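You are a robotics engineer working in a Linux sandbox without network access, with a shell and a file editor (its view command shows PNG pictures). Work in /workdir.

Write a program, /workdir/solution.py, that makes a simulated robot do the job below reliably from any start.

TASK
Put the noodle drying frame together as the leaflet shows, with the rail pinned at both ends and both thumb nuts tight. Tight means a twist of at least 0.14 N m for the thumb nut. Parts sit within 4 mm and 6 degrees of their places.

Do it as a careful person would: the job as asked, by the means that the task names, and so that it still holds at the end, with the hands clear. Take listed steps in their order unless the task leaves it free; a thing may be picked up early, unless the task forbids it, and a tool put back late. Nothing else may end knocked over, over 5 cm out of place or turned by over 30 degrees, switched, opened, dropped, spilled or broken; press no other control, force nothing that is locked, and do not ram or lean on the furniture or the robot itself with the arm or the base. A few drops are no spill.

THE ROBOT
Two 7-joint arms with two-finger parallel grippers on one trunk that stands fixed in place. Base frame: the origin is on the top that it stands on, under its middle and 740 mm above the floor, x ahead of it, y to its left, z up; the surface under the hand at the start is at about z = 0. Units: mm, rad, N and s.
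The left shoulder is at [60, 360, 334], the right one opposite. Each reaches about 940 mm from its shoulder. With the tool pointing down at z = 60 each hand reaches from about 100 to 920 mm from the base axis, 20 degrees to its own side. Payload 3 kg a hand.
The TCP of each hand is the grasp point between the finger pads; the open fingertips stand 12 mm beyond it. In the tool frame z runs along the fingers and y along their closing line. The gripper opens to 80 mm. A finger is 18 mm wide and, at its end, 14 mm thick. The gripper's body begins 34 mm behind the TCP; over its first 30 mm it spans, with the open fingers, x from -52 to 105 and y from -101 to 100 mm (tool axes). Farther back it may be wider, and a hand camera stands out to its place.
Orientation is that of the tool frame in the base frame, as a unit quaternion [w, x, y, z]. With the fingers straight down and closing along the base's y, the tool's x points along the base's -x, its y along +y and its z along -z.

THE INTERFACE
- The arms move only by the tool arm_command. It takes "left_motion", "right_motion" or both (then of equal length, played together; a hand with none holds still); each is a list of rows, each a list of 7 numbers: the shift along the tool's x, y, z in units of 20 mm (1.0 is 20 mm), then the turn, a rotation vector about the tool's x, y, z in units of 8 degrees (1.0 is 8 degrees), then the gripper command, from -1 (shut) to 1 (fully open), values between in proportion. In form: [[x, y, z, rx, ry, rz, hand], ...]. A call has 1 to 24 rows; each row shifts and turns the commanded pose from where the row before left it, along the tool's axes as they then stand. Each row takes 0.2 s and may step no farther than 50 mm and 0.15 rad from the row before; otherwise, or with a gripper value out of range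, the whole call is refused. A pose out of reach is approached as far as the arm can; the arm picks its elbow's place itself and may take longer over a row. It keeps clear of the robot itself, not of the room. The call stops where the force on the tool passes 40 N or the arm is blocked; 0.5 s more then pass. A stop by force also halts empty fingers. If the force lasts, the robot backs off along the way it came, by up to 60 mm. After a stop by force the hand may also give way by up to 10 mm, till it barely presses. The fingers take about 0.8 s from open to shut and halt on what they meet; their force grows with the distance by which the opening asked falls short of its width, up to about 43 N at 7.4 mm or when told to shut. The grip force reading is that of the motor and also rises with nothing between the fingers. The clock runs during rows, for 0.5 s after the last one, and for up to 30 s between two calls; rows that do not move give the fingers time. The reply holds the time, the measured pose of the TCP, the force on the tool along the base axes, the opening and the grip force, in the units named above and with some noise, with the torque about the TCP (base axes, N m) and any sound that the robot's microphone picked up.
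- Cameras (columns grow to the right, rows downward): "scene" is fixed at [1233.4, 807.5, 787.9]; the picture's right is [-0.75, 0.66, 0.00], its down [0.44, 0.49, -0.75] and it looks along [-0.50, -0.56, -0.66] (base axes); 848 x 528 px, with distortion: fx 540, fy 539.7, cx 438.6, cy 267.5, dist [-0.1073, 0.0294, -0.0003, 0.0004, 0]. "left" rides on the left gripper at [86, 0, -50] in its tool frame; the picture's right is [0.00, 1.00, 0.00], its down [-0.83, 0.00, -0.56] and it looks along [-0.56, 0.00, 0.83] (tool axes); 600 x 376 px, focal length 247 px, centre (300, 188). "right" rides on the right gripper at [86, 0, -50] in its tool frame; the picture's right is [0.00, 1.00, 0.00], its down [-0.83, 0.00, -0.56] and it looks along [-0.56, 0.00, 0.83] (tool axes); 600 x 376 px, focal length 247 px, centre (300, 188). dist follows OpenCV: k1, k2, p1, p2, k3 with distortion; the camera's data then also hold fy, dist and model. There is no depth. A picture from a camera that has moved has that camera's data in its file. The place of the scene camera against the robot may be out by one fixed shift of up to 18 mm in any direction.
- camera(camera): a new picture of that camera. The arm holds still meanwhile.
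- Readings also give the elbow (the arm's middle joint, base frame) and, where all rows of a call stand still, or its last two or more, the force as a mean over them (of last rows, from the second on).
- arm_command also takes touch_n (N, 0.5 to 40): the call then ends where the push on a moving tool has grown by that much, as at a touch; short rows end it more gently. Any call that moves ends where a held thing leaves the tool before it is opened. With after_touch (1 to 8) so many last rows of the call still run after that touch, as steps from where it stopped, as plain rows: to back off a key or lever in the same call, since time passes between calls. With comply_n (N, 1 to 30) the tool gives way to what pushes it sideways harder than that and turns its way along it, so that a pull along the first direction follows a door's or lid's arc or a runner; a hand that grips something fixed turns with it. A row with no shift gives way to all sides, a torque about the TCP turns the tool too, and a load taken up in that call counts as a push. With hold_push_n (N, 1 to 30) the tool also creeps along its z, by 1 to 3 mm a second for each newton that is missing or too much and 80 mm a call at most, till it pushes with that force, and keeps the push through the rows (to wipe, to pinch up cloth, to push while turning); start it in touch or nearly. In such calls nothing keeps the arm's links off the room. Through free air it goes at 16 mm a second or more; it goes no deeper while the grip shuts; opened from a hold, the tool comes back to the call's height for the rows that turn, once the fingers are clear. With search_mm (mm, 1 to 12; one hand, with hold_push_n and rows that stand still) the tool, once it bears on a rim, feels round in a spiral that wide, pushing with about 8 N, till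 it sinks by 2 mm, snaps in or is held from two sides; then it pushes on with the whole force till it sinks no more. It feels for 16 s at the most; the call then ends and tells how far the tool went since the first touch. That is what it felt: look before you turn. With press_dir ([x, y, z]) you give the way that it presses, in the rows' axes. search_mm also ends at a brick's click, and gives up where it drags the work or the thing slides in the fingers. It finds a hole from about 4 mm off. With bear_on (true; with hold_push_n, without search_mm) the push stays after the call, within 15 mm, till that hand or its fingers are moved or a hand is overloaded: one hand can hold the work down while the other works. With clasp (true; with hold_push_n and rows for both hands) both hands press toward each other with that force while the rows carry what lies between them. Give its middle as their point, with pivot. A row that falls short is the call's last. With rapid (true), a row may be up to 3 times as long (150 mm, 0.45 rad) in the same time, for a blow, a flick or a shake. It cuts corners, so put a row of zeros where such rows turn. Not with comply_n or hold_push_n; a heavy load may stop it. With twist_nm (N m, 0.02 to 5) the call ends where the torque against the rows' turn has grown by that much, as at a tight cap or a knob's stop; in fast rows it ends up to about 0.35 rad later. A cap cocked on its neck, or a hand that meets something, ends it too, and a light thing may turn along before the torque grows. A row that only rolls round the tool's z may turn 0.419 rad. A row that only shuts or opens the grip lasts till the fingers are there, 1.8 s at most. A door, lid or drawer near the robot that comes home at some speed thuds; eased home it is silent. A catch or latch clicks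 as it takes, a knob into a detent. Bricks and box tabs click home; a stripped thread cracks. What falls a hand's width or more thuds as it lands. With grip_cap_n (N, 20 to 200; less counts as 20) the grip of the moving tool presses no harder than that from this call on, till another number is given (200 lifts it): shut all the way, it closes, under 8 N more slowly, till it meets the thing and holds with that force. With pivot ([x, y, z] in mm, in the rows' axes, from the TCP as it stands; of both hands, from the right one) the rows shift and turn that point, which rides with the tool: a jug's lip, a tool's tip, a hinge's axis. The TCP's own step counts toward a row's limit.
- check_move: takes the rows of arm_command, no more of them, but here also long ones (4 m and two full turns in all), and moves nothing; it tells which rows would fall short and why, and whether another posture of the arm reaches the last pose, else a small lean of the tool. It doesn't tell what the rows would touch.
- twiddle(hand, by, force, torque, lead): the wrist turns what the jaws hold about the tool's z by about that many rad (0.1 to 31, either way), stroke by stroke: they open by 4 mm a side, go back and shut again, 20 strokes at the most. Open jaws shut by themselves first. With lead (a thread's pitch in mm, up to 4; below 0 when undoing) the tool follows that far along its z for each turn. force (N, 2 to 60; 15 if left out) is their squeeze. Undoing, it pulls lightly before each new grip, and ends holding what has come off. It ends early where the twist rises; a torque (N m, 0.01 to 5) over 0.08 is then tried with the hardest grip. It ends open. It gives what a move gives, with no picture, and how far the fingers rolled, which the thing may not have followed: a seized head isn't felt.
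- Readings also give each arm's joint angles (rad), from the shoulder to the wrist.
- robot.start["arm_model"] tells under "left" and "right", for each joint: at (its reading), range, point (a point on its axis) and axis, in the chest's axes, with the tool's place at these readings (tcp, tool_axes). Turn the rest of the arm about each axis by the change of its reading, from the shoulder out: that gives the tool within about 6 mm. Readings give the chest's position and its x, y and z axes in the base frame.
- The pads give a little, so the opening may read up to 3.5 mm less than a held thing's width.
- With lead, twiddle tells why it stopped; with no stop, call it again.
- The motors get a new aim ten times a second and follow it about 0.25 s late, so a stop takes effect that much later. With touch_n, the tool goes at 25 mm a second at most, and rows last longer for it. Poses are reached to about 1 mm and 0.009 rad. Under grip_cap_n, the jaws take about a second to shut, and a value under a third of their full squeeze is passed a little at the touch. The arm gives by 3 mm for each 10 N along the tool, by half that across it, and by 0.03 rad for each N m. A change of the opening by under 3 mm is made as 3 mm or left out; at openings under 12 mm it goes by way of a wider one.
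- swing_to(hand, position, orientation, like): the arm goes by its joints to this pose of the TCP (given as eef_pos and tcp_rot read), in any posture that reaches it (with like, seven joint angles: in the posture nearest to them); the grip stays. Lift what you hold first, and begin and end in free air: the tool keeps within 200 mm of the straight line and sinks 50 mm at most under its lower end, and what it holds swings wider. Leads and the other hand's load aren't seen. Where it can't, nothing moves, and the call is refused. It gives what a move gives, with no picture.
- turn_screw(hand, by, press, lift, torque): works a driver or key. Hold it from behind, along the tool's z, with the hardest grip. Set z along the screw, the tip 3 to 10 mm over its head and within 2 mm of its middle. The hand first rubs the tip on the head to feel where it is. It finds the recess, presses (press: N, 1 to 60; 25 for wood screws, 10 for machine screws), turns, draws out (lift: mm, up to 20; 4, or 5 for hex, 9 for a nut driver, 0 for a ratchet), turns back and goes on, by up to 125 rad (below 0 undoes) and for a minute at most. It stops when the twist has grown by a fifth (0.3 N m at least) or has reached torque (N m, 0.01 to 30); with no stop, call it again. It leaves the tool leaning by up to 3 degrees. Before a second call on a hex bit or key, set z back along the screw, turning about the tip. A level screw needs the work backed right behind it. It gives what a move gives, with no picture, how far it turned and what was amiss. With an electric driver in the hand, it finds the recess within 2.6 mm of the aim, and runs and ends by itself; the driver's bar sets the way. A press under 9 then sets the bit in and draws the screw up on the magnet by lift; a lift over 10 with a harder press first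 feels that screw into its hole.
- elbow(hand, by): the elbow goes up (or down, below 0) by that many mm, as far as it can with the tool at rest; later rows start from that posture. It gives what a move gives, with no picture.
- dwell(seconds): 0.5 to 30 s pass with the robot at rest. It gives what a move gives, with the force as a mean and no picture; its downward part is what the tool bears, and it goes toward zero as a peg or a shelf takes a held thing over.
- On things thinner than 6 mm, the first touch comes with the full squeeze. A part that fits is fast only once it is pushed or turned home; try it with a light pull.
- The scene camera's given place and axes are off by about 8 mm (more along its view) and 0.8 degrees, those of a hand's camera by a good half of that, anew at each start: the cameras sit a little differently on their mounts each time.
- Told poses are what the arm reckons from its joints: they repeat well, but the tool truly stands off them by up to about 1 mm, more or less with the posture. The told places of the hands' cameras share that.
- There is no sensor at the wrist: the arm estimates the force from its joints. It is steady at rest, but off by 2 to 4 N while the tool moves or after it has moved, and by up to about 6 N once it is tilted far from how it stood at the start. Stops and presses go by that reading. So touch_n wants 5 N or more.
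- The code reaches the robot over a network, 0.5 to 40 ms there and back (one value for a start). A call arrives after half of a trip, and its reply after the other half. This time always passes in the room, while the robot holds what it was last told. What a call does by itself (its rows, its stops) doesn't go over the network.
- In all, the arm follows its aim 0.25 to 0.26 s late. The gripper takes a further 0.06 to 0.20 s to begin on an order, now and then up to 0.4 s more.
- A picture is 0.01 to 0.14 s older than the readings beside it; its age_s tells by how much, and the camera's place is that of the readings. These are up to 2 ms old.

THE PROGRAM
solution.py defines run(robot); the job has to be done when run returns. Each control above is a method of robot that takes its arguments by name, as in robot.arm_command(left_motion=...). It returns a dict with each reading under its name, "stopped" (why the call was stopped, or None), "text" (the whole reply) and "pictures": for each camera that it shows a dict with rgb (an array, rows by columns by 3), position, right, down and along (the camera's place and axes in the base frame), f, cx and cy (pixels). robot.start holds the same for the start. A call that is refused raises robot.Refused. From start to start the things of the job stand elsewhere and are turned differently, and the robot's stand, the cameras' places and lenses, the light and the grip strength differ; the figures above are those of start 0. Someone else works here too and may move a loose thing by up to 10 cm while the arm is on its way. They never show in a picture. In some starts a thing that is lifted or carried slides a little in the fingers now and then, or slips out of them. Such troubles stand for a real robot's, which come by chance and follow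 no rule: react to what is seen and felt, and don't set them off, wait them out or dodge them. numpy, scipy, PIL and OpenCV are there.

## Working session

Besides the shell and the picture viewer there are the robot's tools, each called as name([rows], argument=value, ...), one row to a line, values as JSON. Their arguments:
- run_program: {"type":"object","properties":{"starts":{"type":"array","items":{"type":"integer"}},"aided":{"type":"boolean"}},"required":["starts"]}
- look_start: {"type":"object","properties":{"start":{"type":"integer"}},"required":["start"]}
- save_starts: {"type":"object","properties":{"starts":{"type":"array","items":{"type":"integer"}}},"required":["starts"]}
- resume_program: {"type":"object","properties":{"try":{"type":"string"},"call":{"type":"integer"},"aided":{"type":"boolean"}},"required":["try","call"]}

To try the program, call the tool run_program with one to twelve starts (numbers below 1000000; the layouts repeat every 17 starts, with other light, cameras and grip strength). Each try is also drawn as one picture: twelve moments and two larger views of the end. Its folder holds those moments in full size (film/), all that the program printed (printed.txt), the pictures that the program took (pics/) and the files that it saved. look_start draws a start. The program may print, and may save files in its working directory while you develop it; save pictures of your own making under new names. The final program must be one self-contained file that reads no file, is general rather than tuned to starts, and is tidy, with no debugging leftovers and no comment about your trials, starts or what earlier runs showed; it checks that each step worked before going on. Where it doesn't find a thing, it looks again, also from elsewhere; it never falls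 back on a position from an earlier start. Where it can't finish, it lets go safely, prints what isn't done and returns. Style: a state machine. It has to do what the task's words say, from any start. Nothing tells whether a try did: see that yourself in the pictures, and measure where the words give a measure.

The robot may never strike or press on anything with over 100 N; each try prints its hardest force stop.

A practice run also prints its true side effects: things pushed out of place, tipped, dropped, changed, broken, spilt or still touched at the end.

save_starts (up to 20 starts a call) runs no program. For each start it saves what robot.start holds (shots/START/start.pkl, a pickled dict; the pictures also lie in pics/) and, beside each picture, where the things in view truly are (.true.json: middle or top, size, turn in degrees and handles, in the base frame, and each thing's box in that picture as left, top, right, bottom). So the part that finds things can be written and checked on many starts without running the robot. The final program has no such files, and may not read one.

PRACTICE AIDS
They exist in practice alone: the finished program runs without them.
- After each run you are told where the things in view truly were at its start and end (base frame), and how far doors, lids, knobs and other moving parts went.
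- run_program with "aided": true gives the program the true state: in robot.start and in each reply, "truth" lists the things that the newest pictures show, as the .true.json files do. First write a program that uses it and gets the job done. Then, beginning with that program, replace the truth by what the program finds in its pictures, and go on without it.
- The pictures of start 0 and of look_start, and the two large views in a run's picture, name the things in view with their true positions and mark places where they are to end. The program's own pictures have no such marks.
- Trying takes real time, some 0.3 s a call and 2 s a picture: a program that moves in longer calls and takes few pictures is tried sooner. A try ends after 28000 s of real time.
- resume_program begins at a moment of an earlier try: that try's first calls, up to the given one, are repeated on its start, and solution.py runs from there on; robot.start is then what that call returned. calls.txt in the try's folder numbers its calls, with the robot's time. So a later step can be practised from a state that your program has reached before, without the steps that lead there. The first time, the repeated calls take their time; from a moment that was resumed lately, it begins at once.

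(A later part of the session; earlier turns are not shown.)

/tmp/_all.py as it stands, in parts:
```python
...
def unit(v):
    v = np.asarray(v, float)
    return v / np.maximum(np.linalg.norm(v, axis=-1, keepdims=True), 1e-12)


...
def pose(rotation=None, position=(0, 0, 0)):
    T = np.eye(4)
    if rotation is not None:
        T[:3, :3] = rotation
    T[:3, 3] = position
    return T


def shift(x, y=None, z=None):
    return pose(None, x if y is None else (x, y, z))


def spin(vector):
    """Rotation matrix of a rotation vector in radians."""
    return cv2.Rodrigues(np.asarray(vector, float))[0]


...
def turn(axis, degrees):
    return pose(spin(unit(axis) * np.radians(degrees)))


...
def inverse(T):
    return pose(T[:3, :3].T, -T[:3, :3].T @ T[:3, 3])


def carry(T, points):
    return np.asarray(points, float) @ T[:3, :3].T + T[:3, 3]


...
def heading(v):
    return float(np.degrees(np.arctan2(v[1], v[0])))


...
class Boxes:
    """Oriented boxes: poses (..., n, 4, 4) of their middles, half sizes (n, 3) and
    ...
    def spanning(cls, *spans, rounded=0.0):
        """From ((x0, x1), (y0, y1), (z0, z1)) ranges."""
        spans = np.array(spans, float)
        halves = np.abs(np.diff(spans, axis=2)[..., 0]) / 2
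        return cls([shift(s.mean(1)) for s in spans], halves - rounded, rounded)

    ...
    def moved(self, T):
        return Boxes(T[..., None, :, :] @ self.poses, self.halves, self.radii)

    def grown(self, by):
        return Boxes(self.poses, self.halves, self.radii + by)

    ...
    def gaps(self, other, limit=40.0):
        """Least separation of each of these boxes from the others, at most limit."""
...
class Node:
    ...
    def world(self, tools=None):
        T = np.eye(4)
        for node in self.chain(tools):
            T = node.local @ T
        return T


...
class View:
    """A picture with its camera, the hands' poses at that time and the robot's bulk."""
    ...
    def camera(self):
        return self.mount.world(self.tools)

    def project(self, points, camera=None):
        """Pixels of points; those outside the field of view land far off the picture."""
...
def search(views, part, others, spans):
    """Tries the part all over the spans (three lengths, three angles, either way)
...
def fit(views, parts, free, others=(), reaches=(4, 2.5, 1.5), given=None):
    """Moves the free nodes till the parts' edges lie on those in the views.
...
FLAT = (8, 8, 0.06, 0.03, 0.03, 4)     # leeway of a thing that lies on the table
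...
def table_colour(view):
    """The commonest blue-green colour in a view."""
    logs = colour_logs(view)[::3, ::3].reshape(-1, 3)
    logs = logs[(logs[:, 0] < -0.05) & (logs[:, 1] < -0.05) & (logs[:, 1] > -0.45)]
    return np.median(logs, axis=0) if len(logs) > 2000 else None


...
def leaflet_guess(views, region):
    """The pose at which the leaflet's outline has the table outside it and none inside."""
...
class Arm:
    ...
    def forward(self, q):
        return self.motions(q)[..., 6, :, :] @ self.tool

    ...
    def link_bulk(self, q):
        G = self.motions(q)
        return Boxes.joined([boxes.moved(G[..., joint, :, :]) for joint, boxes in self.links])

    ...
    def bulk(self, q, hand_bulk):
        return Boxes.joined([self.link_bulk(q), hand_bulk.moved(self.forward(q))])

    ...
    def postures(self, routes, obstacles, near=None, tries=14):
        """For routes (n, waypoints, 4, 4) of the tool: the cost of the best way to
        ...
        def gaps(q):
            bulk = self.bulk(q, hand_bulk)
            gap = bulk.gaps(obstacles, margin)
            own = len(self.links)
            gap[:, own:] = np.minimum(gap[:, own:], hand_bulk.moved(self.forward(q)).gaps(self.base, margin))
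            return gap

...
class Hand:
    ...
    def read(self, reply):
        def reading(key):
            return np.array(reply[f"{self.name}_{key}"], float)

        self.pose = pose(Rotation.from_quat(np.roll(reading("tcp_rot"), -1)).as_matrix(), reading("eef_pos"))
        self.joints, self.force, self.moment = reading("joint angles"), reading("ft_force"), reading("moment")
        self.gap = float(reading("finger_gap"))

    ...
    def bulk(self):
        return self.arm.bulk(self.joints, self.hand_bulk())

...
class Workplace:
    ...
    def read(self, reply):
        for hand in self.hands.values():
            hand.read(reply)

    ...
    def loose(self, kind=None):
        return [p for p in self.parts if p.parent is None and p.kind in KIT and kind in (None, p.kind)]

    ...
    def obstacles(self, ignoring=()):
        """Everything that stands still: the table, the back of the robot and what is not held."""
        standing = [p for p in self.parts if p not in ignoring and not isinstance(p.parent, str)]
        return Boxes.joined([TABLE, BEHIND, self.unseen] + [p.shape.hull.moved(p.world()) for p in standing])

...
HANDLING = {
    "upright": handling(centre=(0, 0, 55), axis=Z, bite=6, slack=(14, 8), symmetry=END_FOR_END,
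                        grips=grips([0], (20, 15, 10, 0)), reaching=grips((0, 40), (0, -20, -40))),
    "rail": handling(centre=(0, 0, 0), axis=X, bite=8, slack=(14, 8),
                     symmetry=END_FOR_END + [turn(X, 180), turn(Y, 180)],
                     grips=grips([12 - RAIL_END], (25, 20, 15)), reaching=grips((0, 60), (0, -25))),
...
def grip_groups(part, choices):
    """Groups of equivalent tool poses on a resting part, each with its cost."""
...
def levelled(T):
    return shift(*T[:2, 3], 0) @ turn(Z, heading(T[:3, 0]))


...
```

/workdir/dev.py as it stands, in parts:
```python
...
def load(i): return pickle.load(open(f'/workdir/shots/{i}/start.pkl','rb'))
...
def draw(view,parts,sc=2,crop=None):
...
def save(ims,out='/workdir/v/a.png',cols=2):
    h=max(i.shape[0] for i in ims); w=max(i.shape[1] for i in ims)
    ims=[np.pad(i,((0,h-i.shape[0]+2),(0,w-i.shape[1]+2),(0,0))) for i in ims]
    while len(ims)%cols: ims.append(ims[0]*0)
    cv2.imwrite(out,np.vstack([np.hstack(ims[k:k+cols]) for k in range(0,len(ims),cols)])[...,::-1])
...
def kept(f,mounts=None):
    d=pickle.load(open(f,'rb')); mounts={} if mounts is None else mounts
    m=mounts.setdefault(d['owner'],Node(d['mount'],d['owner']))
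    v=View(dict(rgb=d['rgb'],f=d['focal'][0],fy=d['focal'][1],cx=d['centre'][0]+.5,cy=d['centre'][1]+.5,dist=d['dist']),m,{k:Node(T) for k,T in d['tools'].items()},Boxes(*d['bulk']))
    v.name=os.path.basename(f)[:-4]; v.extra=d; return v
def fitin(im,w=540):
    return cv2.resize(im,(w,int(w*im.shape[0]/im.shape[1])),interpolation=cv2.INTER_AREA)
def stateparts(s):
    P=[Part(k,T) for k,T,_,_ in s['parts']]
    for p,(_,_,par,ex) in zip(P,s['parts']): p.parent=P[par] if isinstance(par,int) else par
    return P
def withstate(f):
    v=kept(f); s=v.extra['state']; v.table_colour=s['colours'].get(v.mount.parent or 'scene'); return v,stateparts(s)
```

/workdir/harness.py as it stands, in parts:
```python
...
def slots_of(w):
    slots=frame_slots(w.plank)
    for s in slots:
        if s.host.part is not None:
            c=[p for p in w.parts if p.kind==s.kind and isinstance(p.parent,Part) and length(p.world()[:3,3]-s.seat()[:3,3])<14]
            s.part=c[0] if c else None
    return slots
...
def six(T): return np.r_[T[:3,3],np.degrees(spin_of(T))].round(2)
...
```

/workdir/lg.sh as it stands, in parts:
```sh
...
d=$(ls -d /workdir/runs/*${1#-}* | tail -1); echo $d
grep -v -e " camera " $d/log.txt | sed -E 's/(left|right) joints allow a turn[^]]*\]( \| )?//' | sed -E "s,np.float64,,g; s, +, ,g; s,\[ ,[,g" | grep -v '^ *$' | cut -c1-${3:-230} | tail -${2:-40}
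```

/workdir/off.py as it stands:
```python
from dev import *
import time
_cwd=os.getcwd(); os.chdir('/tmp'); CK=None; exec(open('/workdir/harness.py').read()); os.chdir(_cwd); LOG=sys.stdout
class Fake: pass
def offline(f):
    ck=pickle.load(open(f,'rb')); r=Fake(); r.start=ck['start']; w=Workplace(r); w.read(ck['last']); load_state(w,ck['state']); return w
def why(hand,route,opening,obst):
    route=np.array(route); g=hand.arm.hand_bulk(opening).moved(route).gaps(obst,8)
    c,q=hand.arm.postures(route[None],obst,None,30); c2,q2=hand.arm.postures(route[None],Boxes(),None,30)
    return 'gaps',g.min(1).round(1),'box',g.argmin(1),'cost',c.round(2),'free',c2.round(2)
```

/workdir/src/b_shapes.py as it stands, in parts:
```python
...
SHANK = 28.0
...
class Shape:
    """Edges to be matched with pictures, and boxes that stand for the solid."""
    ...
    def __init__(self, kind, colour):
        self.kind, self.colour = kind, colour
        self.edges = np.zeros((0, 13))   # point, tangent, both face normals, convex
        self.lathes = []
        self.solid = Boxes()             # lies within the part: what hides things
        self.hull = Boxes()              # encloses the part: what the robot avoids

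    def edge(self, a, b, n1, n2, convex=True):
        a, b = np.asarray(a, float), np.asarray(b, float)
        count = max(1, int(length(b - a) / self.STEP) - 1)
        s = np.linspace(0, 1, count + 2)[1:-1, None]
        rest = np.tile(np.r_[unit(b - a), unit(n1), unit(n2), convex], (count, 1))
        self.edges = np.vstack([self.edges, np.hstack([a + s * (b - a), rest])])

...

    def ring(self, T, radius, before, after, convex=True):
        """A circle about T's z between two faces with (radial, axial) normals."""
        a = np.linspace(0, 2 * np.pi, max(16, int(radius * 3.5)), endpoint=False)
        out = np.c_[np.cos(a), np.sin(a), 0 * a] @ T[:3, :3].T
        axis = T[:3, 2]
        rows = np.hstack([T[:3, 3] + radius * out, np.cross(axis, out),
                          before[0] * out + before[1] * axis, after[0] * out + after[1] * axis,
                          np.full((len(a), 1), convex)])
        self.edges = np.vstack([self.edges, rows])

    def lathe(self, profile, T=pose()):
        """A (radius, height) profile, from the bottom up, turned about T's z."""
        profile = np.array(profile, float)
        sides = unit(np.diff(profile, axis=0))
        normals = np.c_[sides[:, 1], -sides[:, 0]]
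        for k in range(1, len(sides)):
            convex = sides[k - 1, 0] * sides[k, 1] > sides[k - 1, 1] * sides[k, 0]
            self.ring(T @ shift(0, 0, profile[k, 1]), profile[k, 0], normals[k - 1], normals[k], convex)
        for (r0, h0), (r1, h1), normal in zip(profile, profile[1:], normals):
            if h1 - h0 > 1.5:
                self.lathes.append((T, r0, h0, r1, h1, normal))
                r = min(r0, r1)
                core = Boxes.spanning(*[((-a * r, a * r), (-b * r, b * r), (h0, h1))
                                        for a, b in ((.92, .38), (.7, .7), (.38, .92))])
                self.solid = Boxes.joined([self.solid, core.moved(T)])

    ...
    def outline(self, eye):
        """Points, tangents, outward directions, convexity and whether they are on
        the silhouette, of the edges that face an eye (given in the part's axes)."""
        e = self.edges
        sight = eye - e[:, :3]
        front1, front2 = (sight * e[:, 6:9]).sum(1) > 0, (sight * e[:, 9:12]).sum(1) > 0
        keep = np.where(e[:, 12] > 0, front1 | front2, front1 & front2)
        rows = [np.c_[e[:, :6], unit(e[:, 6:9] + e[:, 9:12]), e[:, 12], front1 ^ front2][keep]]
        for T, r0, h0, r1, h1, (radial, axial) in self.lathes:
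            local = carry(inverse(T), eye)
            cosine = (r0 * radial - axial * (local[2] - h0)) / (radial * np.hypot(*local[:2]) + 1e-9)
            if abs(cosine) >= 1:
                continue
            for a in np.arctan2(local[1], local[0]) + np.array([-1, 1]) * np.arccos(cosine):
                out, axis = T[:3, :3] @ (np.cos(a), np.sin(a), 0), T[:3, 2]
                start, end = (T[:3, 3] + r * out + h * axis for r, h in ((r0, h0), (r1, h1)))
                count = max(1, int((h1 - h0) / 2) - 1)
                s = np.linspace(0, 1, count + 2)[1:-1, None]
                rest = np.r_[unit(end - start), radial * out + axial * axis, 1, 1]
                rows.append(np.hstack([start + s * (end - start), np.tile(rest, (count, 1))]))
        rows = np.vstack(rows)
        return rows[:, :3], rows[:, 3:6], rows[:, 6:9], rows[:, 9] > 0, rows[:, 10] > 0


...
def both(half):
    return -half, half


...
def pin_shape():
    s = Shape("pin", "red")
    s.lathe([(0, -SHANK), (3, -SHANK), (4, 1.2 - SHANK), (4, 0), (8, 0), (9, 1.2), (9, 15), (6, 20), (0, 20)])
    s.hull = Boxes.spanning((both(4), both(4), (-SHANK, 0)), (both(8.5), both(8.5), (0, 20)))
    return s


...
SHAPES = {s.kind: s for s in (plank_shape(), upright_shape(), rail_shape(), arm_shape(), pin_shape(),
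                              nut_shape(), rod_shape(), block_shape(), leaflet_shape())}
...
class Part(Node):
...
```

View /workdir/v/a.png

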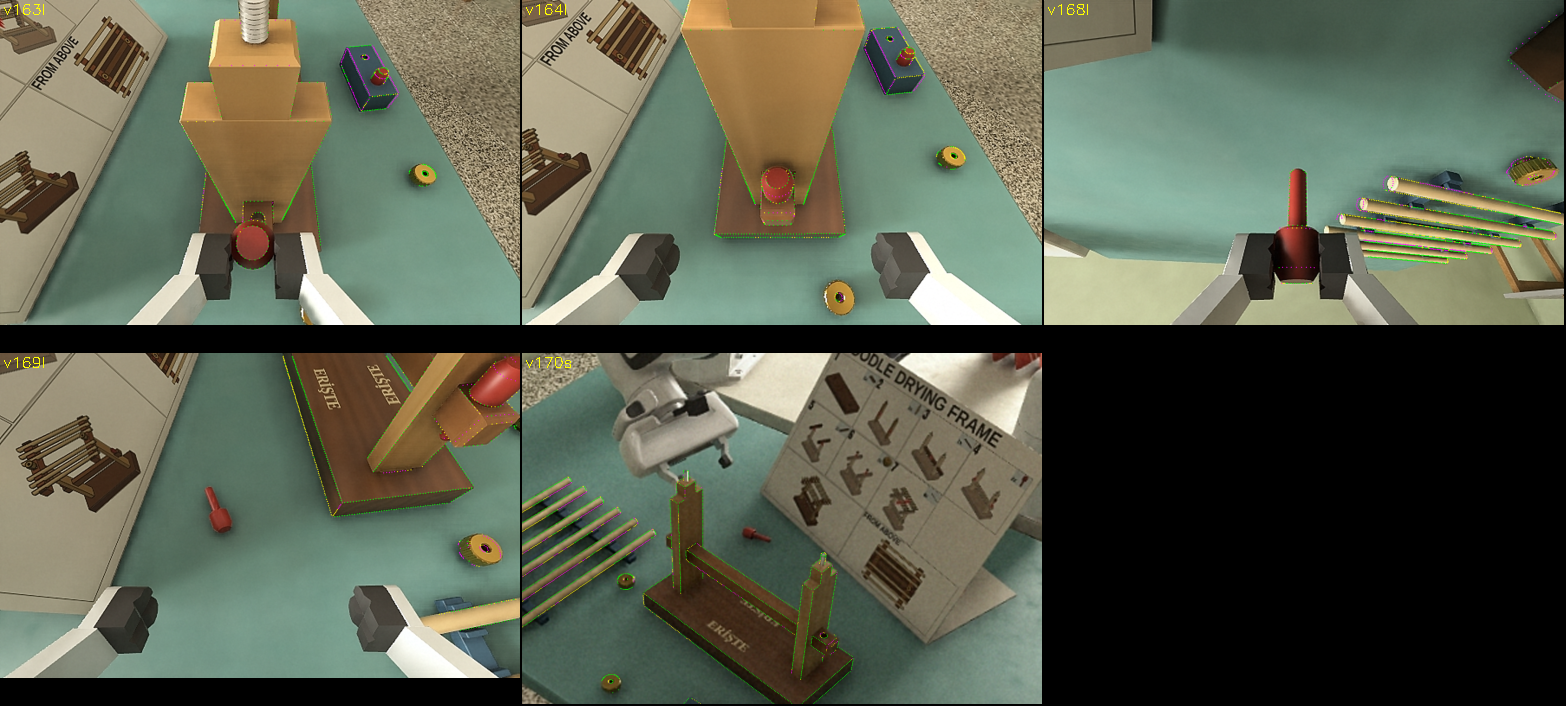

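```bash
cd /workdir && cat > t16.py <<'E'
from dev import *
v,P=withstate('runs/016_start2/v168l.pkl'); p=[p for p in P if p.parent=='left'][0]
g=pose(spin(np.radians([-81.04,140.36,14.28])),(-2.5,-4.33,18.35)); p.local=inverse(g)
T=p.world(v.tools); eye=carry(inverse(T),v.camera[:3,3]); u=unit(np.cross(Z,eye)); print(eye)
a=draw(v,[p],5,(255,185,335,340)); 
v2,P=withstate('runs/016_start2/v160l.pkl'); p2=min([q for q in P if q.kind=='pin'],key=lambda q:-q.world(v2.tools)[1,3]); c=v2.project(p2.world(v2.tools)[:3,3]).astype(int)
v3,P=withstate('runs/016_start2/v166l.pkl'); p3=min([q for q in P if q.kind=='pin'],key=lambda q:-q.world(v3.tools)[0,3]); c3=v3.project(p3.world(v3.tools)[:3,3]).astype(int)
f=cv2.imread('runs/016_start2/film/08_236s.png')[...,::-1]
save([a,draw(v3,[p3],6,(c3[0]-30,c3[1]-30,c3[0]+30,c3[1]+60)),fitin(f,700)],cols=3)
E
python3 t16.py
```

```text
[-47.51 -76.46  32.31]
```

View /workdir/v/a.png

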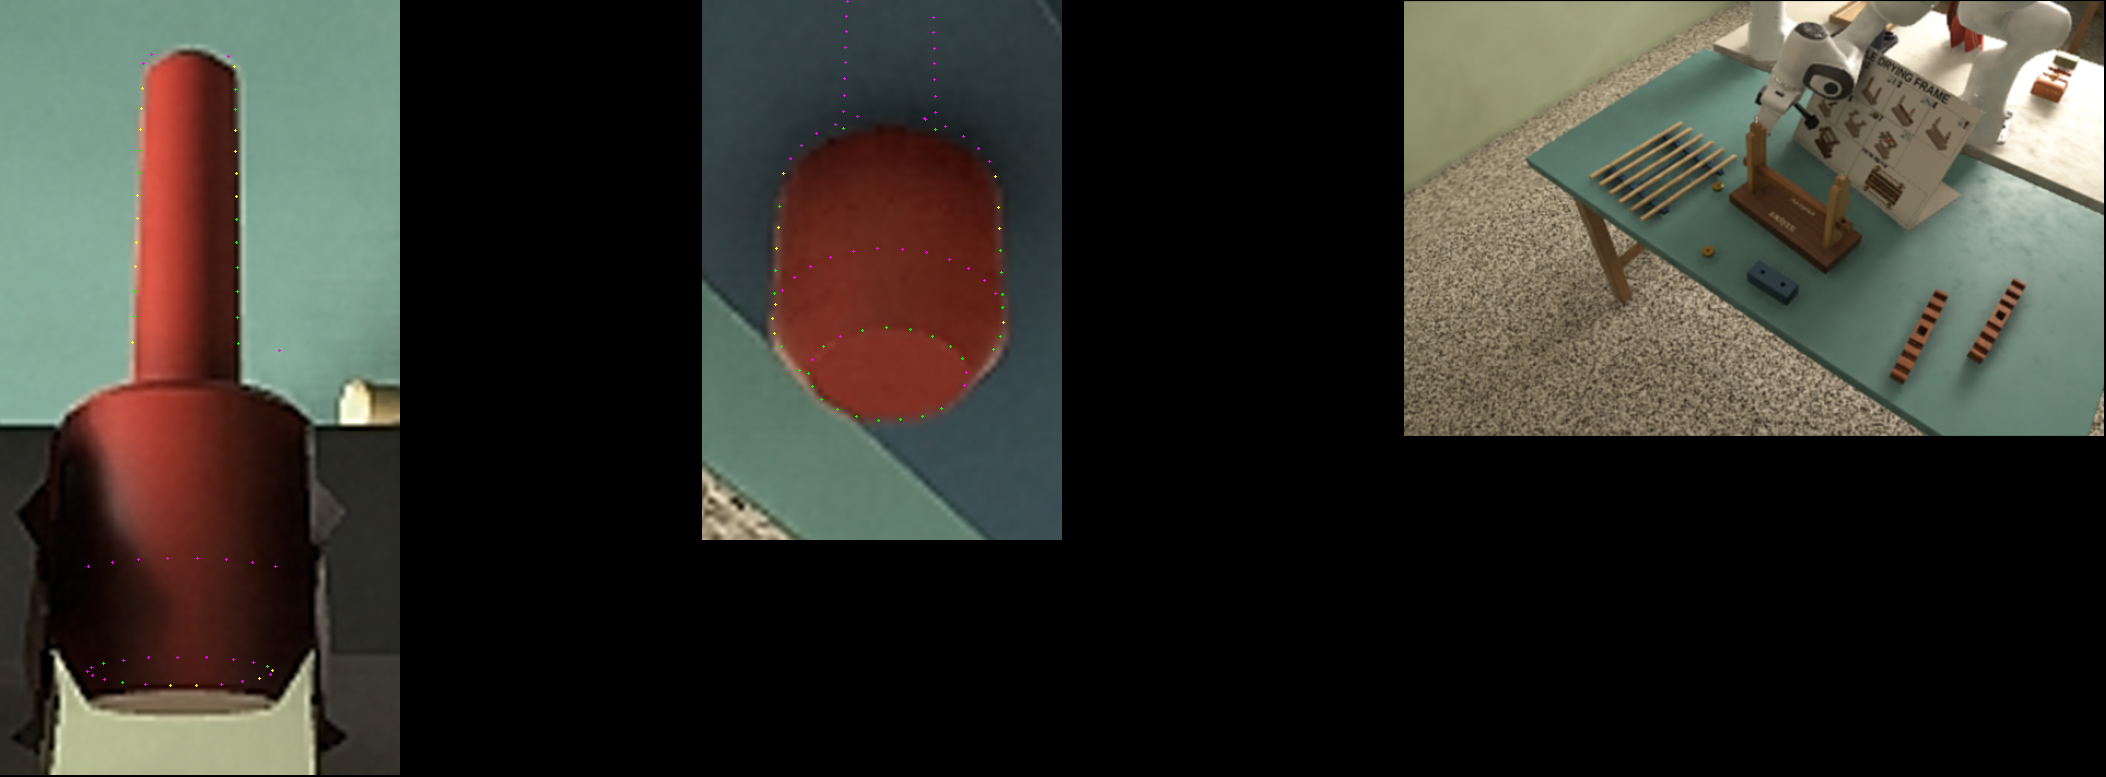

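```bash
cd /workdir && python3 - <<'E'
s=open('/workdir/src/b_shapes.py').read()
s=s.replace("self.edges = np.zeros((0, 13))   # point, tangent, both face normals, convex","self.edges = np.zeros((0, 14))   # point, tangent, both face normals, convex, smooth")
s=s.replace("unit(n1), unit(n2), convex], (count, 1))","unit(n1), unit(n2), convex, False], (count, 1))")
s=s.replace("def ring(self, T, radius, before, after, convex=True):","def ring(self, T, radius, before, after, convex=True, smooth=False):")
s=s.replace("np.full((len(a), 1), convex)])","np.tile([convex, smooth], (len(a), 1))])")
s=s.replace("profile[k, 0], normals[k - 1], normals[k], convex)","profile[k, 0], normals[k - 1], normals[k], convex,\n                      smooth=sides[k - 1] @ sides[k] > 0.8)")
s=s.replace("keep = np.where(e[:, 12] > 0, front1 | front2, front1 & front2)","keep = np.select([e[:, 13] > 0, e[:, 12] > 0], [front1 ^ front2, front1 | front2], front1 & front2)")
open('/workdir/src/b_shapes.py','w').write(s)
E
cat > t17.py <<'E'
from dev import *
def mk(r,ct,cb,zc,rt):
    s = Shape("pin", "red")
    s.lathe([(0, -SHANK), (r-ct, -SHANK), (r, ct*1.2 - SHANK), (r, 0), (9-cb, 0), (9, cb), (9, zc), (rt, 20), (0, 20)])
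    s.hull = Boxes.spanning((both(4), both(4), (-SHANK, 0)), (both(8.5), both(8.5), (0, 20)))
    return s
v,P=withstate('runs/016_start2/v168l.pkl')
v2,P2=withstate('runs/016_start2/v160l.pkl'); p2=min([q for q in P2 if q.kind=='pin'],key=lambda q:-q.world(v2.tools)[1,3])
g=pose(spin(np.radians([-81.04,140.36,14.28])),(-2.5,-4.33,16.8)); res=[]
for a in itertools.product((3.8,4),(.5,1,1.5),(.6,1,1.4),(15,16,17),(6,6.5)):
    SHAPES['pin']=mk(*a); p=Part('pin',inverse(g),'left'); q=Part('pin',p2.local)
    r=fit([v],[p],{p:(2,1,2,.3,.5,.3)},[]); r2=fit([v2],[q],{q:(2,2,1,.1,.1,.1)},[])
    e=np.concatenate([np.minimum(np.abs(m.errors),1.5) for m in r.matches+r2.matches])
    res.append((e.mean().round(3),a,r.share[p],r2.share[q],six(inverse(p.local)) if 0 else inverse(p.local)[:3,3],p,q))
res.sort(key=lambda r:r[0])
for r in res[:6]: print(r[:5])
p,q=res[0][5:]; c=v2.project(q.local[:3,3]).astype(int)
save([draw(v,[p],4,(255,185,335,340)),draw(v2,[q],6,(c[0]-30,c[1]-40,c[0]+30,c[1]+50))],cols=2)
E
python3 t17.py | sed 's/np.float64//g'
cat > t14.py <<'E'
from off import *
w=offline('runs/016_start2/ck_04.pkl'); S=slots_of(w)
p=w.loose('pin')[0]
ob=w.obstacles([p]); hand=w.hands['left']
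for c,tools in list(grip_groups(p,HANDLING['pin'].grips))[:1]:
  for t in tools:
    r=[shift(0,0,k)@t for k in (55,25,12,0)]; print(round(heading(t[:3,2])),why(hand,r,32,ob))
E
python3 t14.py | sed 's/array//g' | cut -c1-200
```

```text
((0.143), (4, 0.5, 1, 15, 6), (0.9956431826794023), (1.0), array([-2.33, -4.4 , 16.56]))
((0.145), (4, 1, 1, 15, 6), (0.9950793042802775), (1.0), array([-2.13, -4.07, 16.51]))
((0.147), (3.8, 1.5, 1, 15, 6), (0.9888730879836386), (1.0), array([-1.24, -2.64, 16.31]))
((0.156), (4, 0.5, 0.6, 15, 6), (0.980964953160411), (1.0), array([-2.33, -4.4 , 16.56]))
((0.157), (4, 0.5, 1.4, 15, 6), (0.9804046729880878), (1.0), array([-2.34, -4.4 , 16.56]))
((0.158), (4, 1, 0.6, 15, 6), (0.9784355670285456), (1.0), array([-2.13, -4.07, 16.51]))
-180 ('gaps', ([8. , 8. , 8. , 1.6]), 'box', ([0, 0, 0, 9]), 'cost', ([inf]), 'free', ([inf]))
-165 ('gaps', ([8. , 8. , 8. , 1.6]), 'box', ([0, 0, 0, 6]), 'cost', ([inf]), 'free', ([inf]))
-150 ('gaps', ([8. , 8. , 8. , 1.6]), 'box', ([0, 0, 0, 6]), 'cost', ([inf]), 'free', ([inf]))
-135 ('gaps', ([8. , 8. , 8. , 1.6]), 'box', ([0, 0, 0, 6]), 'cost', ([inf]), 'free', ([inf]))
-120 ('gaps', ([ 8. ,  8. ,  1.9, -3.4]), 'box', ([0, 0, 1, 1]), 'cost', ([inf]), 'free', ([inf]))
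-105 ('gaps', ([ 8. ,  8. ,  1.9, -9.6]), 'box', ([0, 0, 1, 1]), 'cost', ([inf]), 'free', ([inf]))
-90 ('gaps', ([ 8. ,  8. ,  1.9, -7.2]), 'box', ([0, 0, 1, 1]), 'cost', ([0.37]), 'free', ([0.25]))
-75 ('gaps', ([ 3.7,  3.7,  1.9, -9.2]), 'box', ([0, 0, 1, 1]), 'cost', ([1.58]), 'free', ([0.08]))
-60 ('gaps', ([-6.1, -6. , -6. , -6. ]), 'box', ([0, 0, 0, 0]), 'cost', ([inf]), 'free', ([0.12]))
-45 ('gaps', ([-32.6, -32.5, -32.5, -32.5]), 'box', ([5, 5, 5, 5]), 'cost', ([inf]), 'free', ([0.19]))
-30 ('gaps', ([-37.3, -37.2, -37.2, -37.2]), 'box', ([4, 4, 4, 4]), 'cost', ([inf]), 'free', ([0.34]))
-15 ('gaps', ([-27.1, -27.1, -27.1, -27.5]), 'box', ([4, 4, 4, 4]), 'cost', ([inf]), 'free', ([inf]))
0 ('gaps', ([ -5.3, -11.8, -17.1, -27.5]), 'box', ([5, 5, 4, 4]), 'cost', ([inf]), 'free', ([1.37]))
15 ('gaps', ([-10.5, -10.5, -13.8, -22.8]), 'box', ([0, 0, 4, 4]), 'cost', ([inf]), 'free', ([0.23]))
30 ('gaps', ([ 8. ,  1.1, -3.8, -6.6]), 'box', ([0, 0, 0, 4]), 'cost', ([inf]), 'free', ([0.15]))
45 ('gaps', ([ 8. ,  3.4, -0.2, -0.2]), 'box', ([0, 0, 0, 0]), 'cost', ([inf]), 'free', ([0.1]))
60 ('gaps', ([8. , 8. , 8. , 1.6]), 'box', ([0, 0, 0, 9]), 'cost', ([inf]), 'free', ([0.06]))
75 ('gaps', ([8. , 8. , 8. , 1.6]), 'box', ([0, 0, 0, 9]), 'cost', ([inf]), 'free', ([inf]))
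90 ('gaps', ([8. , 8. , 8. , 1.6]), 'box', ([0, 0, 0, 9]), 'cost', ([inf]), 'free', ([inf]))
105 ('gaps', ([8. , 8. , 8. , 1.6]), 'box', ([0, 0, 0, 9]), 'cost', ([inf]), 'free', ([inf]))
120 ('gaps', ([8. , 8. , 8. , 1.6]), 'box', ([0, 0, 0, 9]), 'cost', ([inf]), 'free', ([inf]))
135 ('gaps', ([8. , 8. , 8. , 1.6]), 'box', ([0, 0, 0, 9]), 'cost', ([inf]), 'free', ([inf]))
150 ('gaps', ([8. , 8. , 8. , 1.6]), 'box', ([0, 0, 0, 9]), 'cost', ([inf]), 'free', ([inf]))
165 ('gaps', ([8. , 8. , 8. , 1.6]), 'box', ([0, 0, 0, 9]), 'cost', ([inf]), 'free', ([inf]))
```

View /workdir/v/a.png

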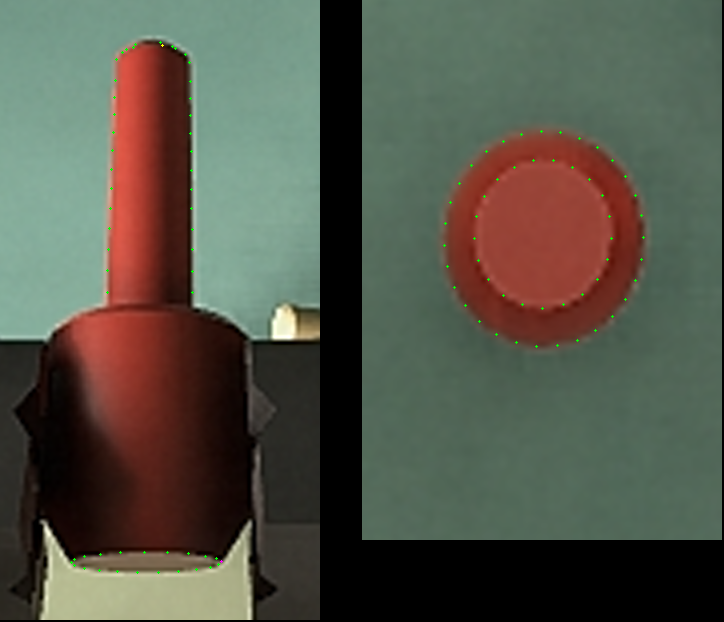

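```bash
cd /workdir && python3 - <<'E'
s=open('/workdir/src/b_shapes.py').read()
s=s.replace("s.lathe([(0, -SHANK), (3, -SHANK), (4, 1.2 - SHANK), (4, 0), (8, 0), (9, 1.2), (9, 15), (6, 20), (0, 20)])","s.lathe([(0, -SHANK), (3.2, -SHANK), (4, 0.9 - SHANK), (4, 0), (8, 0), (9, 1), (9, 15), (6, 20), (0, 20)])")
open('/workdir/src/b_shapes.py','w').write(s)
E
cat > solution.py <<'E'
import pickle
def run(robot):
    s=robot.start
    print(s['left_joint angles'],s['left_elbow'],s['text'][-300:])
    pickle.dump(dict(q=s['left_joint angles'],pic=robot.camera(camera='scene')['pictures']['scene']),open('a.pkl','wb'))
E
```

```text
(no output)
```

resume_program(try="016_start2", call=200, aided=true)

```text
start 2: the program ran to its end; ended at 239 s after 1 calls; force stops 0; side effects: nr pin1 is still touched; picture: runs/017_start2/film.png
truly, at the start (base frame, mm): frame plank middle [645.0, 156.0, 14.0], turned 82.0 degrees; frame upright middle [691.0, 377.0, 8.0], turned 0.0 degrees; notched arm middle [739.0, 521.0, 11.0], turned -87.0 degrees; locking pin middle [817.0, 202.0, 26.0], turned 90.0 degrees; frame upright middle [690.0, 448.0, 8.0], turned 3.0 degrees; notched arm middle [617.0, 631.0, 11.0], turned 87.0 degrees; locking pin middle [850.0, 311.0, 24.0], turned 171.0 degrees; frame rail middle [762.0, 149.0, 10.0], turned 87.0 degrees; drying rod middle [691.0, -308.0, 16.0], turned 175.0 degrees; drying rod middle [694.0, -268.0, 16.0], turned 175.0 degrees; drying rod middle [699.0, -224.0, 16.0], turned 175.0 degrees; drying rod middle [703.0, -183.0, 16.0], turned 175.0 degrees; drying rod middle [707.0, -141.0, 16.0], turned 175.0 degrees; drying rod middle [711.0, -99.0, 16.0], turned 175.0 degrees; thumb nut middle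 [747.0, -43.0, 8.0], turned -110.0 degrees; thumb nut middle [833.0, 67.0, 8.0], turned -143.0 degrees
truly, at the end (base frame, mm): frame plank middle [646.0, 156.0, 14.0], turned 82.0 degrees; frame upright middle [661.0, 271.0, 118.0], turned -98.0 degrees; notched arm middle [739.0, 521.0, 11.0], turned -87.0 degrees; locking pin middle [473.0, -44.0, 24.0], turned -44.0 degrees; frame upright middle [630.0, 43.0, 118.0], turned -98.0 degrees; notched arm middle [617.0, 631.0, 11.0], turned 87.0 degrees; locking pin middle [627.0, 24.0, 101.0], turned -43.0 degrees; frame rail middle [645.0, 156.0, 97.0], turned 82.0 degrees; drying rod middle [691.0, -308.0, 16.0], turned 175.0 degrees; drying rod middle [694.0, -268.0, 16.0], turned 175.0 degrees; drying rod middle [699.0, -224.0, 16.0], turned 175.0 degrees; drying rod middle [703.0, -183.0, 16.0], turned 175.0 degrees; drying rod middle [707.0, -141.0, 16.0], turned 175.0 degrees; drying rod middle [711.0, -99.0, 16.0], turned 175.0 degrees; thumb nut middle [669.0, -49.0, 8.0], turned -100.0 degrees; thumb nut middle [833.0, 67.0, 8.0], turned -143.0 degrees
[0.112, 0.7, 0.456, 2.255, -0.817, -0.101, -0.065] [314.1, 295.0, 528.0] ft forearm leant on something, up to 6 N
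chest position: [0.0, -0.0, 334.1]
chest axes: [[1.0, 0.0, 0.0], [0.0, 1.0, 0.0], [0.0, 0.0, 1.0]]
stopped in row 5 (left hand): the force on the tool changed by as much as was asked; the commanded pose now lies on the row's line, as far along as the tool got
```

```bash
cd /workdir && cat > t14.py <<'E'
from off import *
w=offline('runs/016_start2/ck_04.pkl'); d=pickle.load(open('runs/017_start2/a.pkl','rb')); hand=w.hands['left']; q=np.array(d['q'])
print('gaps',hand.arm.link_bulk(q).gaps(w.obstacles(),60).round(1))
T=hand.arm.forward(q); print(six(T))
r=[shift(0,0,k)@T for k in (45,20,0)]
c,Q=hand.arm.postures(np.array([r]),w.obstacles(),None,30); print(c,Q[0]); print(hand.arm.link_bulk(Q[0]).gaps(w.obstacles(),60).round(1))
v=View(d['pic'],w.scene_mount,w.tools(),Boxes())
im=draw(v,[p for p in w.parts if p.kind=='leaflet'],2)
for k,b in enumerate([hand.arm.link_bulk(q).grown(-8)]):
  for T,h,r in zip(b.poses,b.halves,b.radii):
    for s in np.linspace(-1,1,3):
        c=carry(T,(0,0,s*h[2])); px=v.project(c); cv2.circle(im,tuple((px*2).astype(int)),int(2*r*540/carry(inverse(v.camera),c)[2]),(0,255,255),1)
save([im[:560,650:1500]],cols=1)
E
python3 t14.py; cp runs/017_start2/film/11* /tmp/ 2>/dev/null
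```

```text
gaps [60.  60.  60.  60.  60.  60.  60.  13.  18.5 60. ]
[470.61 -37.64  44.82  96.01 124.14 -23.06]
[0.71] [[-0.13  0.67  0.7   2.27 -0.99  0.05  0.06]
 [-0.03  0.7   0.58  2.24 -1.04 -0.01  0.11]
 [ 0.06  0.73  0.49  2.21 -1.08 -0.06  0.15]]
[[60.  60.  60.  60.  60.  60.  60.  43.5 49.3 60. ]
 [60.  60.  60.  60.  60.  60.  60.  34.3 40.3 60. ]
 [60.  60.  60.  60.  60.  60.  60.  27.  33.1 60. ]]
```

View /workdir/v/a.png

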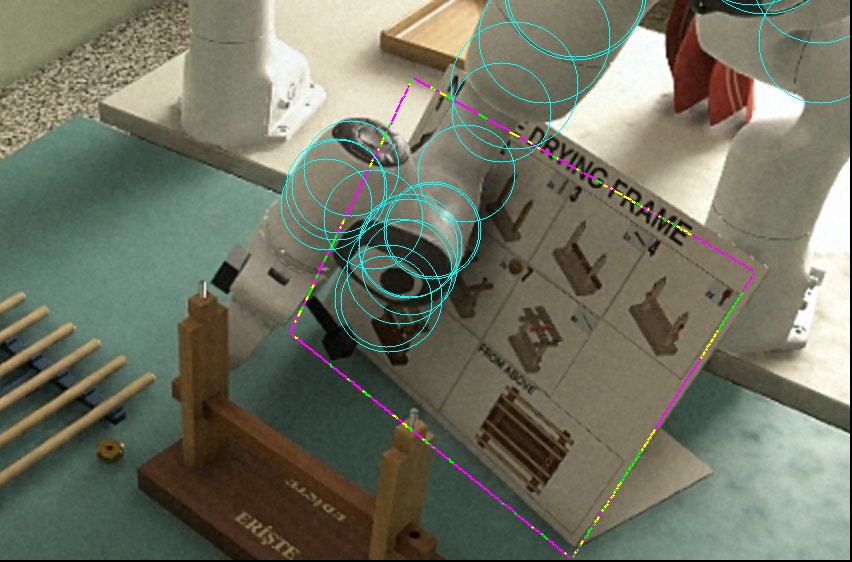

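```bash
cd /workdir && cat t10.py; ls runs/007_start0 runs/008_start2
```

```text
from dev import *
import time
REG=((150,980),(-750,900))
def survey(st,show=False):
    d=f'runs/007_start{st}'; T=pickle.load(open(d+'/truth.pkl','rb')); mounts={}
    S=[kept(f,mounts) for f in sorted(glob.glob(d+'/s?.pkl'))]; C=[kept(f,mounts) for f in sorted(glob.glob(d+'/c?.pkl'))]; sc=kept(d+'/scene2.pkl',mounts)
    for v in S+C+[sc]: v.table_colour=table_colour(v)
    t=time.time()
    leaf=Part('leaflet',leaflet_guess(S,((150,800),(-500,500)))); l0=leaf.local.copy(); t1=time.time()
    pl=max((p for v in S for p in find('plank',[v],[leaf],REG,leeway=ROUGH)),key=lambda p:p.score); pl.local=shift(*pl.local[:2,3],0)@turn(Z,heading(pl.local[:3,0]))
    first={k:m.local.copy() for k,m in mounts.items()}
    free={mounts['left']:(5,5,5,.6,.6,.6),mounts['right']:(5,5,5,.6,.6,.6),mounts[None]:(15,15,15,.9,.9,.9),pl:FLAT}
    V=S+C+[sc]
    ok=calibrate(V,pl,[leaf]); print(len(ok),'of',len(V)); r=fit(V,[pl],{pl:FLAT,**camera_leeway(V)},[leaf],reaches=(2,1.5)); print(st,'plank',round(pl.score,2),r.share[pl].round(2),[ (inverse(first[k])@m.local)[:3,3].round(1) for k,m in mounts.items()])
    r=fit(V,[leaf],{leaf:FLAT},[pl],reaches=(10,6,3,1.5)); print('  leaf',leaf.local[:3,3],round(heading(leaf.local[:3,0]),1),apart(l0,leaf.local),r.share[leaf].round(2),round(t1-t,1))
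    known=[leaf,pl]
    for kind,n in (('block',1),('upright',2),('rail',1),('arm',2),('rod',6),('pin',2),('nut',2)):
        t=time.time(); F=find(kind,S+[sc],known,REG,n,RESTS[kind][:2 if kind=='pin' else 1]); known+=F[:n]
        out=[]
        for k,p in enumerate(F):
            c=corners(p.shape.hull.moved(p.local)); c=(c.min((0,1))+c.max((0,1)))/2
            e=min([length(c[:2]-t['centre'][:2]) for t in T if kind in t['name']] or [0])
            out.append(('*' if k>=n else '')+f"{p.score:.2f}/{e:.0f}")
        print('  ',kind,' '.join(out),f'({time.time()-t:.1f}s)')
    r=fit(V,known[1:],{**{p:FLAT for p in known[1:]},**camera_leeway(V)},known,reaches=(3,2,1.5)); print('  final',[ (inverse(first[k])@m.local)[:3,3].round(1) for k,m in mounts.items()],[r.spread[m][:3].round(1) for m in mounts.values()],np.round(list(r.share.values()),2))
    if show: save([draw(v,known,1) for v in S+C[:1]+[sc]],cols=3)
    return V,known,mounts
if __name__=='__main__':
    for st in sys.argv[1:]: survey(int(st),True)
runs/007_start0:
c0.pkl
c1.pkl
c2.pkl
c3.pkl
calls.txt
film
film.png
log.txt
pics
printed.txt
s0.pkl
s1.pkl
s2.pkl
s3.pkl
scene.pkl
scene2.pkl
solution.py
truth.pkl

runs/008_start2:
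calls.txt
ck_survey.pkl
film
film.png
log.txt
pics
printed.txt
solution.py
v001l.pkl
v002l.pkl
v003r.pkl
v004r.pkl
v005r.pkl
v006r.pkl
v007r.pkl
v008s.pkl
v009l.pkl
v010l.pkl
v011l.pkl
v012l.pkl
v013l.pkl
v014l.pkl
```

```bash
cd /workdir && cat > t18.py <<'E'
from dev import *
import time
ck=pickle.load(open('runs/008_start2/ck_survey.pkl','rb'))['state']; P=stateparts(ck)
V=[kept(f) for f in sorted(glob.glob('runs/008_start2/v0*.pkl'))[:11]]
for v in V:
    v.mount.local=ck['hands'][v.mount.parent]['mount'] if v.mount.parent else ck['scene']; v.table_colour=table_colour(v)
    if v.table_colour is None: v.table_colour=ck['colours'][v.mount.parent]
L=P[0]; print(L.local[:3,3],heading(L.local[:3,0]))
g=leaflet_guess(V[:4],((100,800),both(600))); print('guess4',g[:3,3],heading(g[:3,0]))
t=time.time(); g=leaflet_guess(V,((100,800),both(600))); print('guess all',g[:3,3],heading(g[:3,0]),time.time()-t)
for start in (g,levelled(L.local)):
  l=Part('leaflet',start); t=time.time(); search(V,l,P[1:2],(60,60,0,0,0,14)); r=fit(V,[l],{l:FLAT},P[1:2],(6,3,1.5)); print(l.local[:3,3],heading(l.local[:3,0]),r.share[l],time.time()-t)
save([fitin(draw(v,[l],2),480) for v in V[:4]+V[7:9]],cols=3)
E
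python3 t18.py
```

```text
[455.25 181.4    3.58] -16.062052171396516
guess4 [457. 187.   0.] -15.571428571428573
guess all [454. 181.   0.] -16.142857142857142 2.597362756729126
[452.87 178.13   0.02] -15.522750298097726 0.623772627232346 1.3490808010101318
[452.97 178.17   0.02] -15.555389150157712 0.6210297852629386 0.48093414306640625
```

View /workdir/v/a.png

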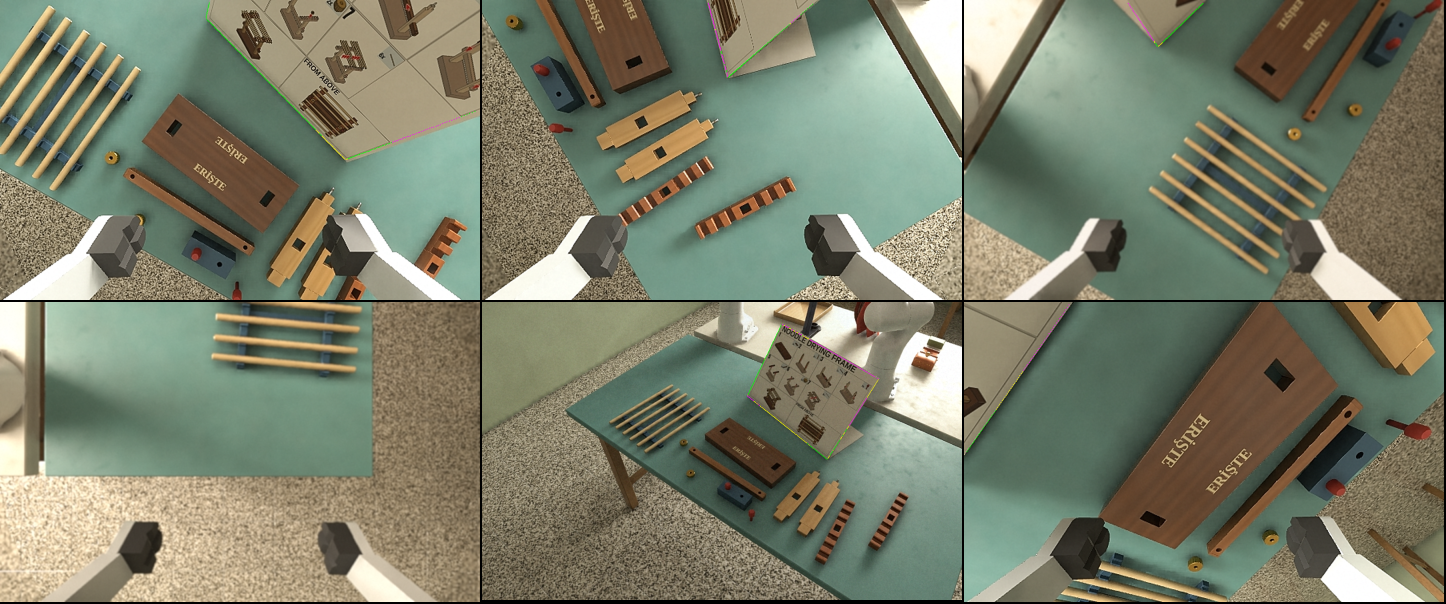

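```bash
cd /workdir && cat > t14.py <<'E'
from off import *
def leaf(v,P):
    l=Part('leaflet',levelled(P[0].local)); search([v],l,[],(60,60,0,0,0,14)); r=fit([v],[l],{l:FLAT},[],(6,3,1.5)); return l,r.share[l]
for f in ['runs/010_start2/v037s.pkl','runs/013_start2/v068s.pkl','runs/013_start2/v122s.pkl']+sorted(glob.glob('runs/016_start2/v*s.pkl')):
    v,P=withstate(f); l,s=leaf(v,P); print(f,l.local[:2,3],round(heading(l.local[:3,0]),1),round(s,2))
w=offline('runs/016_start2/ck_04.pkl'); d=pickle.load(open('runs/017_start2/a.pkl','rb')); hand=w.hands['left']; q=np.array(d['q'])
v=View(d['pic'],w.scene_mount,w.tools(),hand.arm.link_bulk(q)); l,s=leaf(v,w.parts); print(l.local[:2,3],round(heading(l.local[:3,0]),1),s)
for L in (w.parts[0],l): print(hand.arm.link_bulk(q).gaps(L.shape.hull.moved(L.local),160).round(1))
B=hand.arm.link_bulk(q); print(carry(inverse(l.local@turn(Y,-30)),B.poses[:,:3,3]).round(0))
E
python3 t14.py
```

```text
runs/010_start2/v037s.pkl [448.67 179.87] -14.8 0.73
runs/013_start2/v068s.pkl [450.32 180.16] -14.9 0.73
runs/013_start2/v122s.pkl [448.75 180.27] -14.7 0.72
runs/016_start2/v161s.pkl [448.62 178.45] -15.1 0.78
runs/016_start2/v165s.pkl [450.26 180.53] -14.8 0.8
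runs/016_start2/v167s.pkl [451.8  180.75] -14.9 0.76
runs/016_start2/v170s.pkl [421.94 179.05] -19.8 0.76
[419.05 181.29] -20.8 0.7540106133553748
[160.  160.  160.  137.   86.1 114.1  84.   13.   18.5  79.1]
[160.  160.  160.  157.8 112.1 142.1 115.2  47.7  53.  118.1]
[[ -74.   57.  529.]
 [  86.   94.  541.]
 [ 144.   69.  526.]
 [ 172.   32.  478.]
 [ 187.   27.  374.]
 [ 195.   32.  255.]
 [ 182.   17.  159.]
 [ 138.  -26.  138.]
 [ 146.  -78.  162.]
 [ 179. -104.  175.]]
```

```bash
cd /workdir && cat > t14.py <<'E'
from off import *
B=Boxes.spanning(((-150,0),both(210),(0,260))).moved(shift(451,179.5,0)@turn(Z,-15.2))
out=[]
for f in sorted(glob.glob('runs/0[01][0-9]_start2/v*.pkl')):
    v=kept(f); g=v.bulk.gaps(B,60)
    if g.min()<25: out.append((f[5:],round(g.min()),int(g.argmin())))
print(out)
E
python3 t14.py
```

```text
[('009_start2/v030s.pkl', -37, 6), ('009_start2/v031s.pkl', -37, 6), ('009_start2/v032s.pkl', -42, 6), ('009_start2/v033s.pkl', -43, 6), ('009_start2/v034s.pkl', -42, 6), ('009_start2/v035s.pkl', -44, 6), ('010_start2/v032s.pkl', -47, 5), ('016_start2/v169l.pkl', 21, 2), ('016_start2/v170s.pkl', 21, 19)]
```

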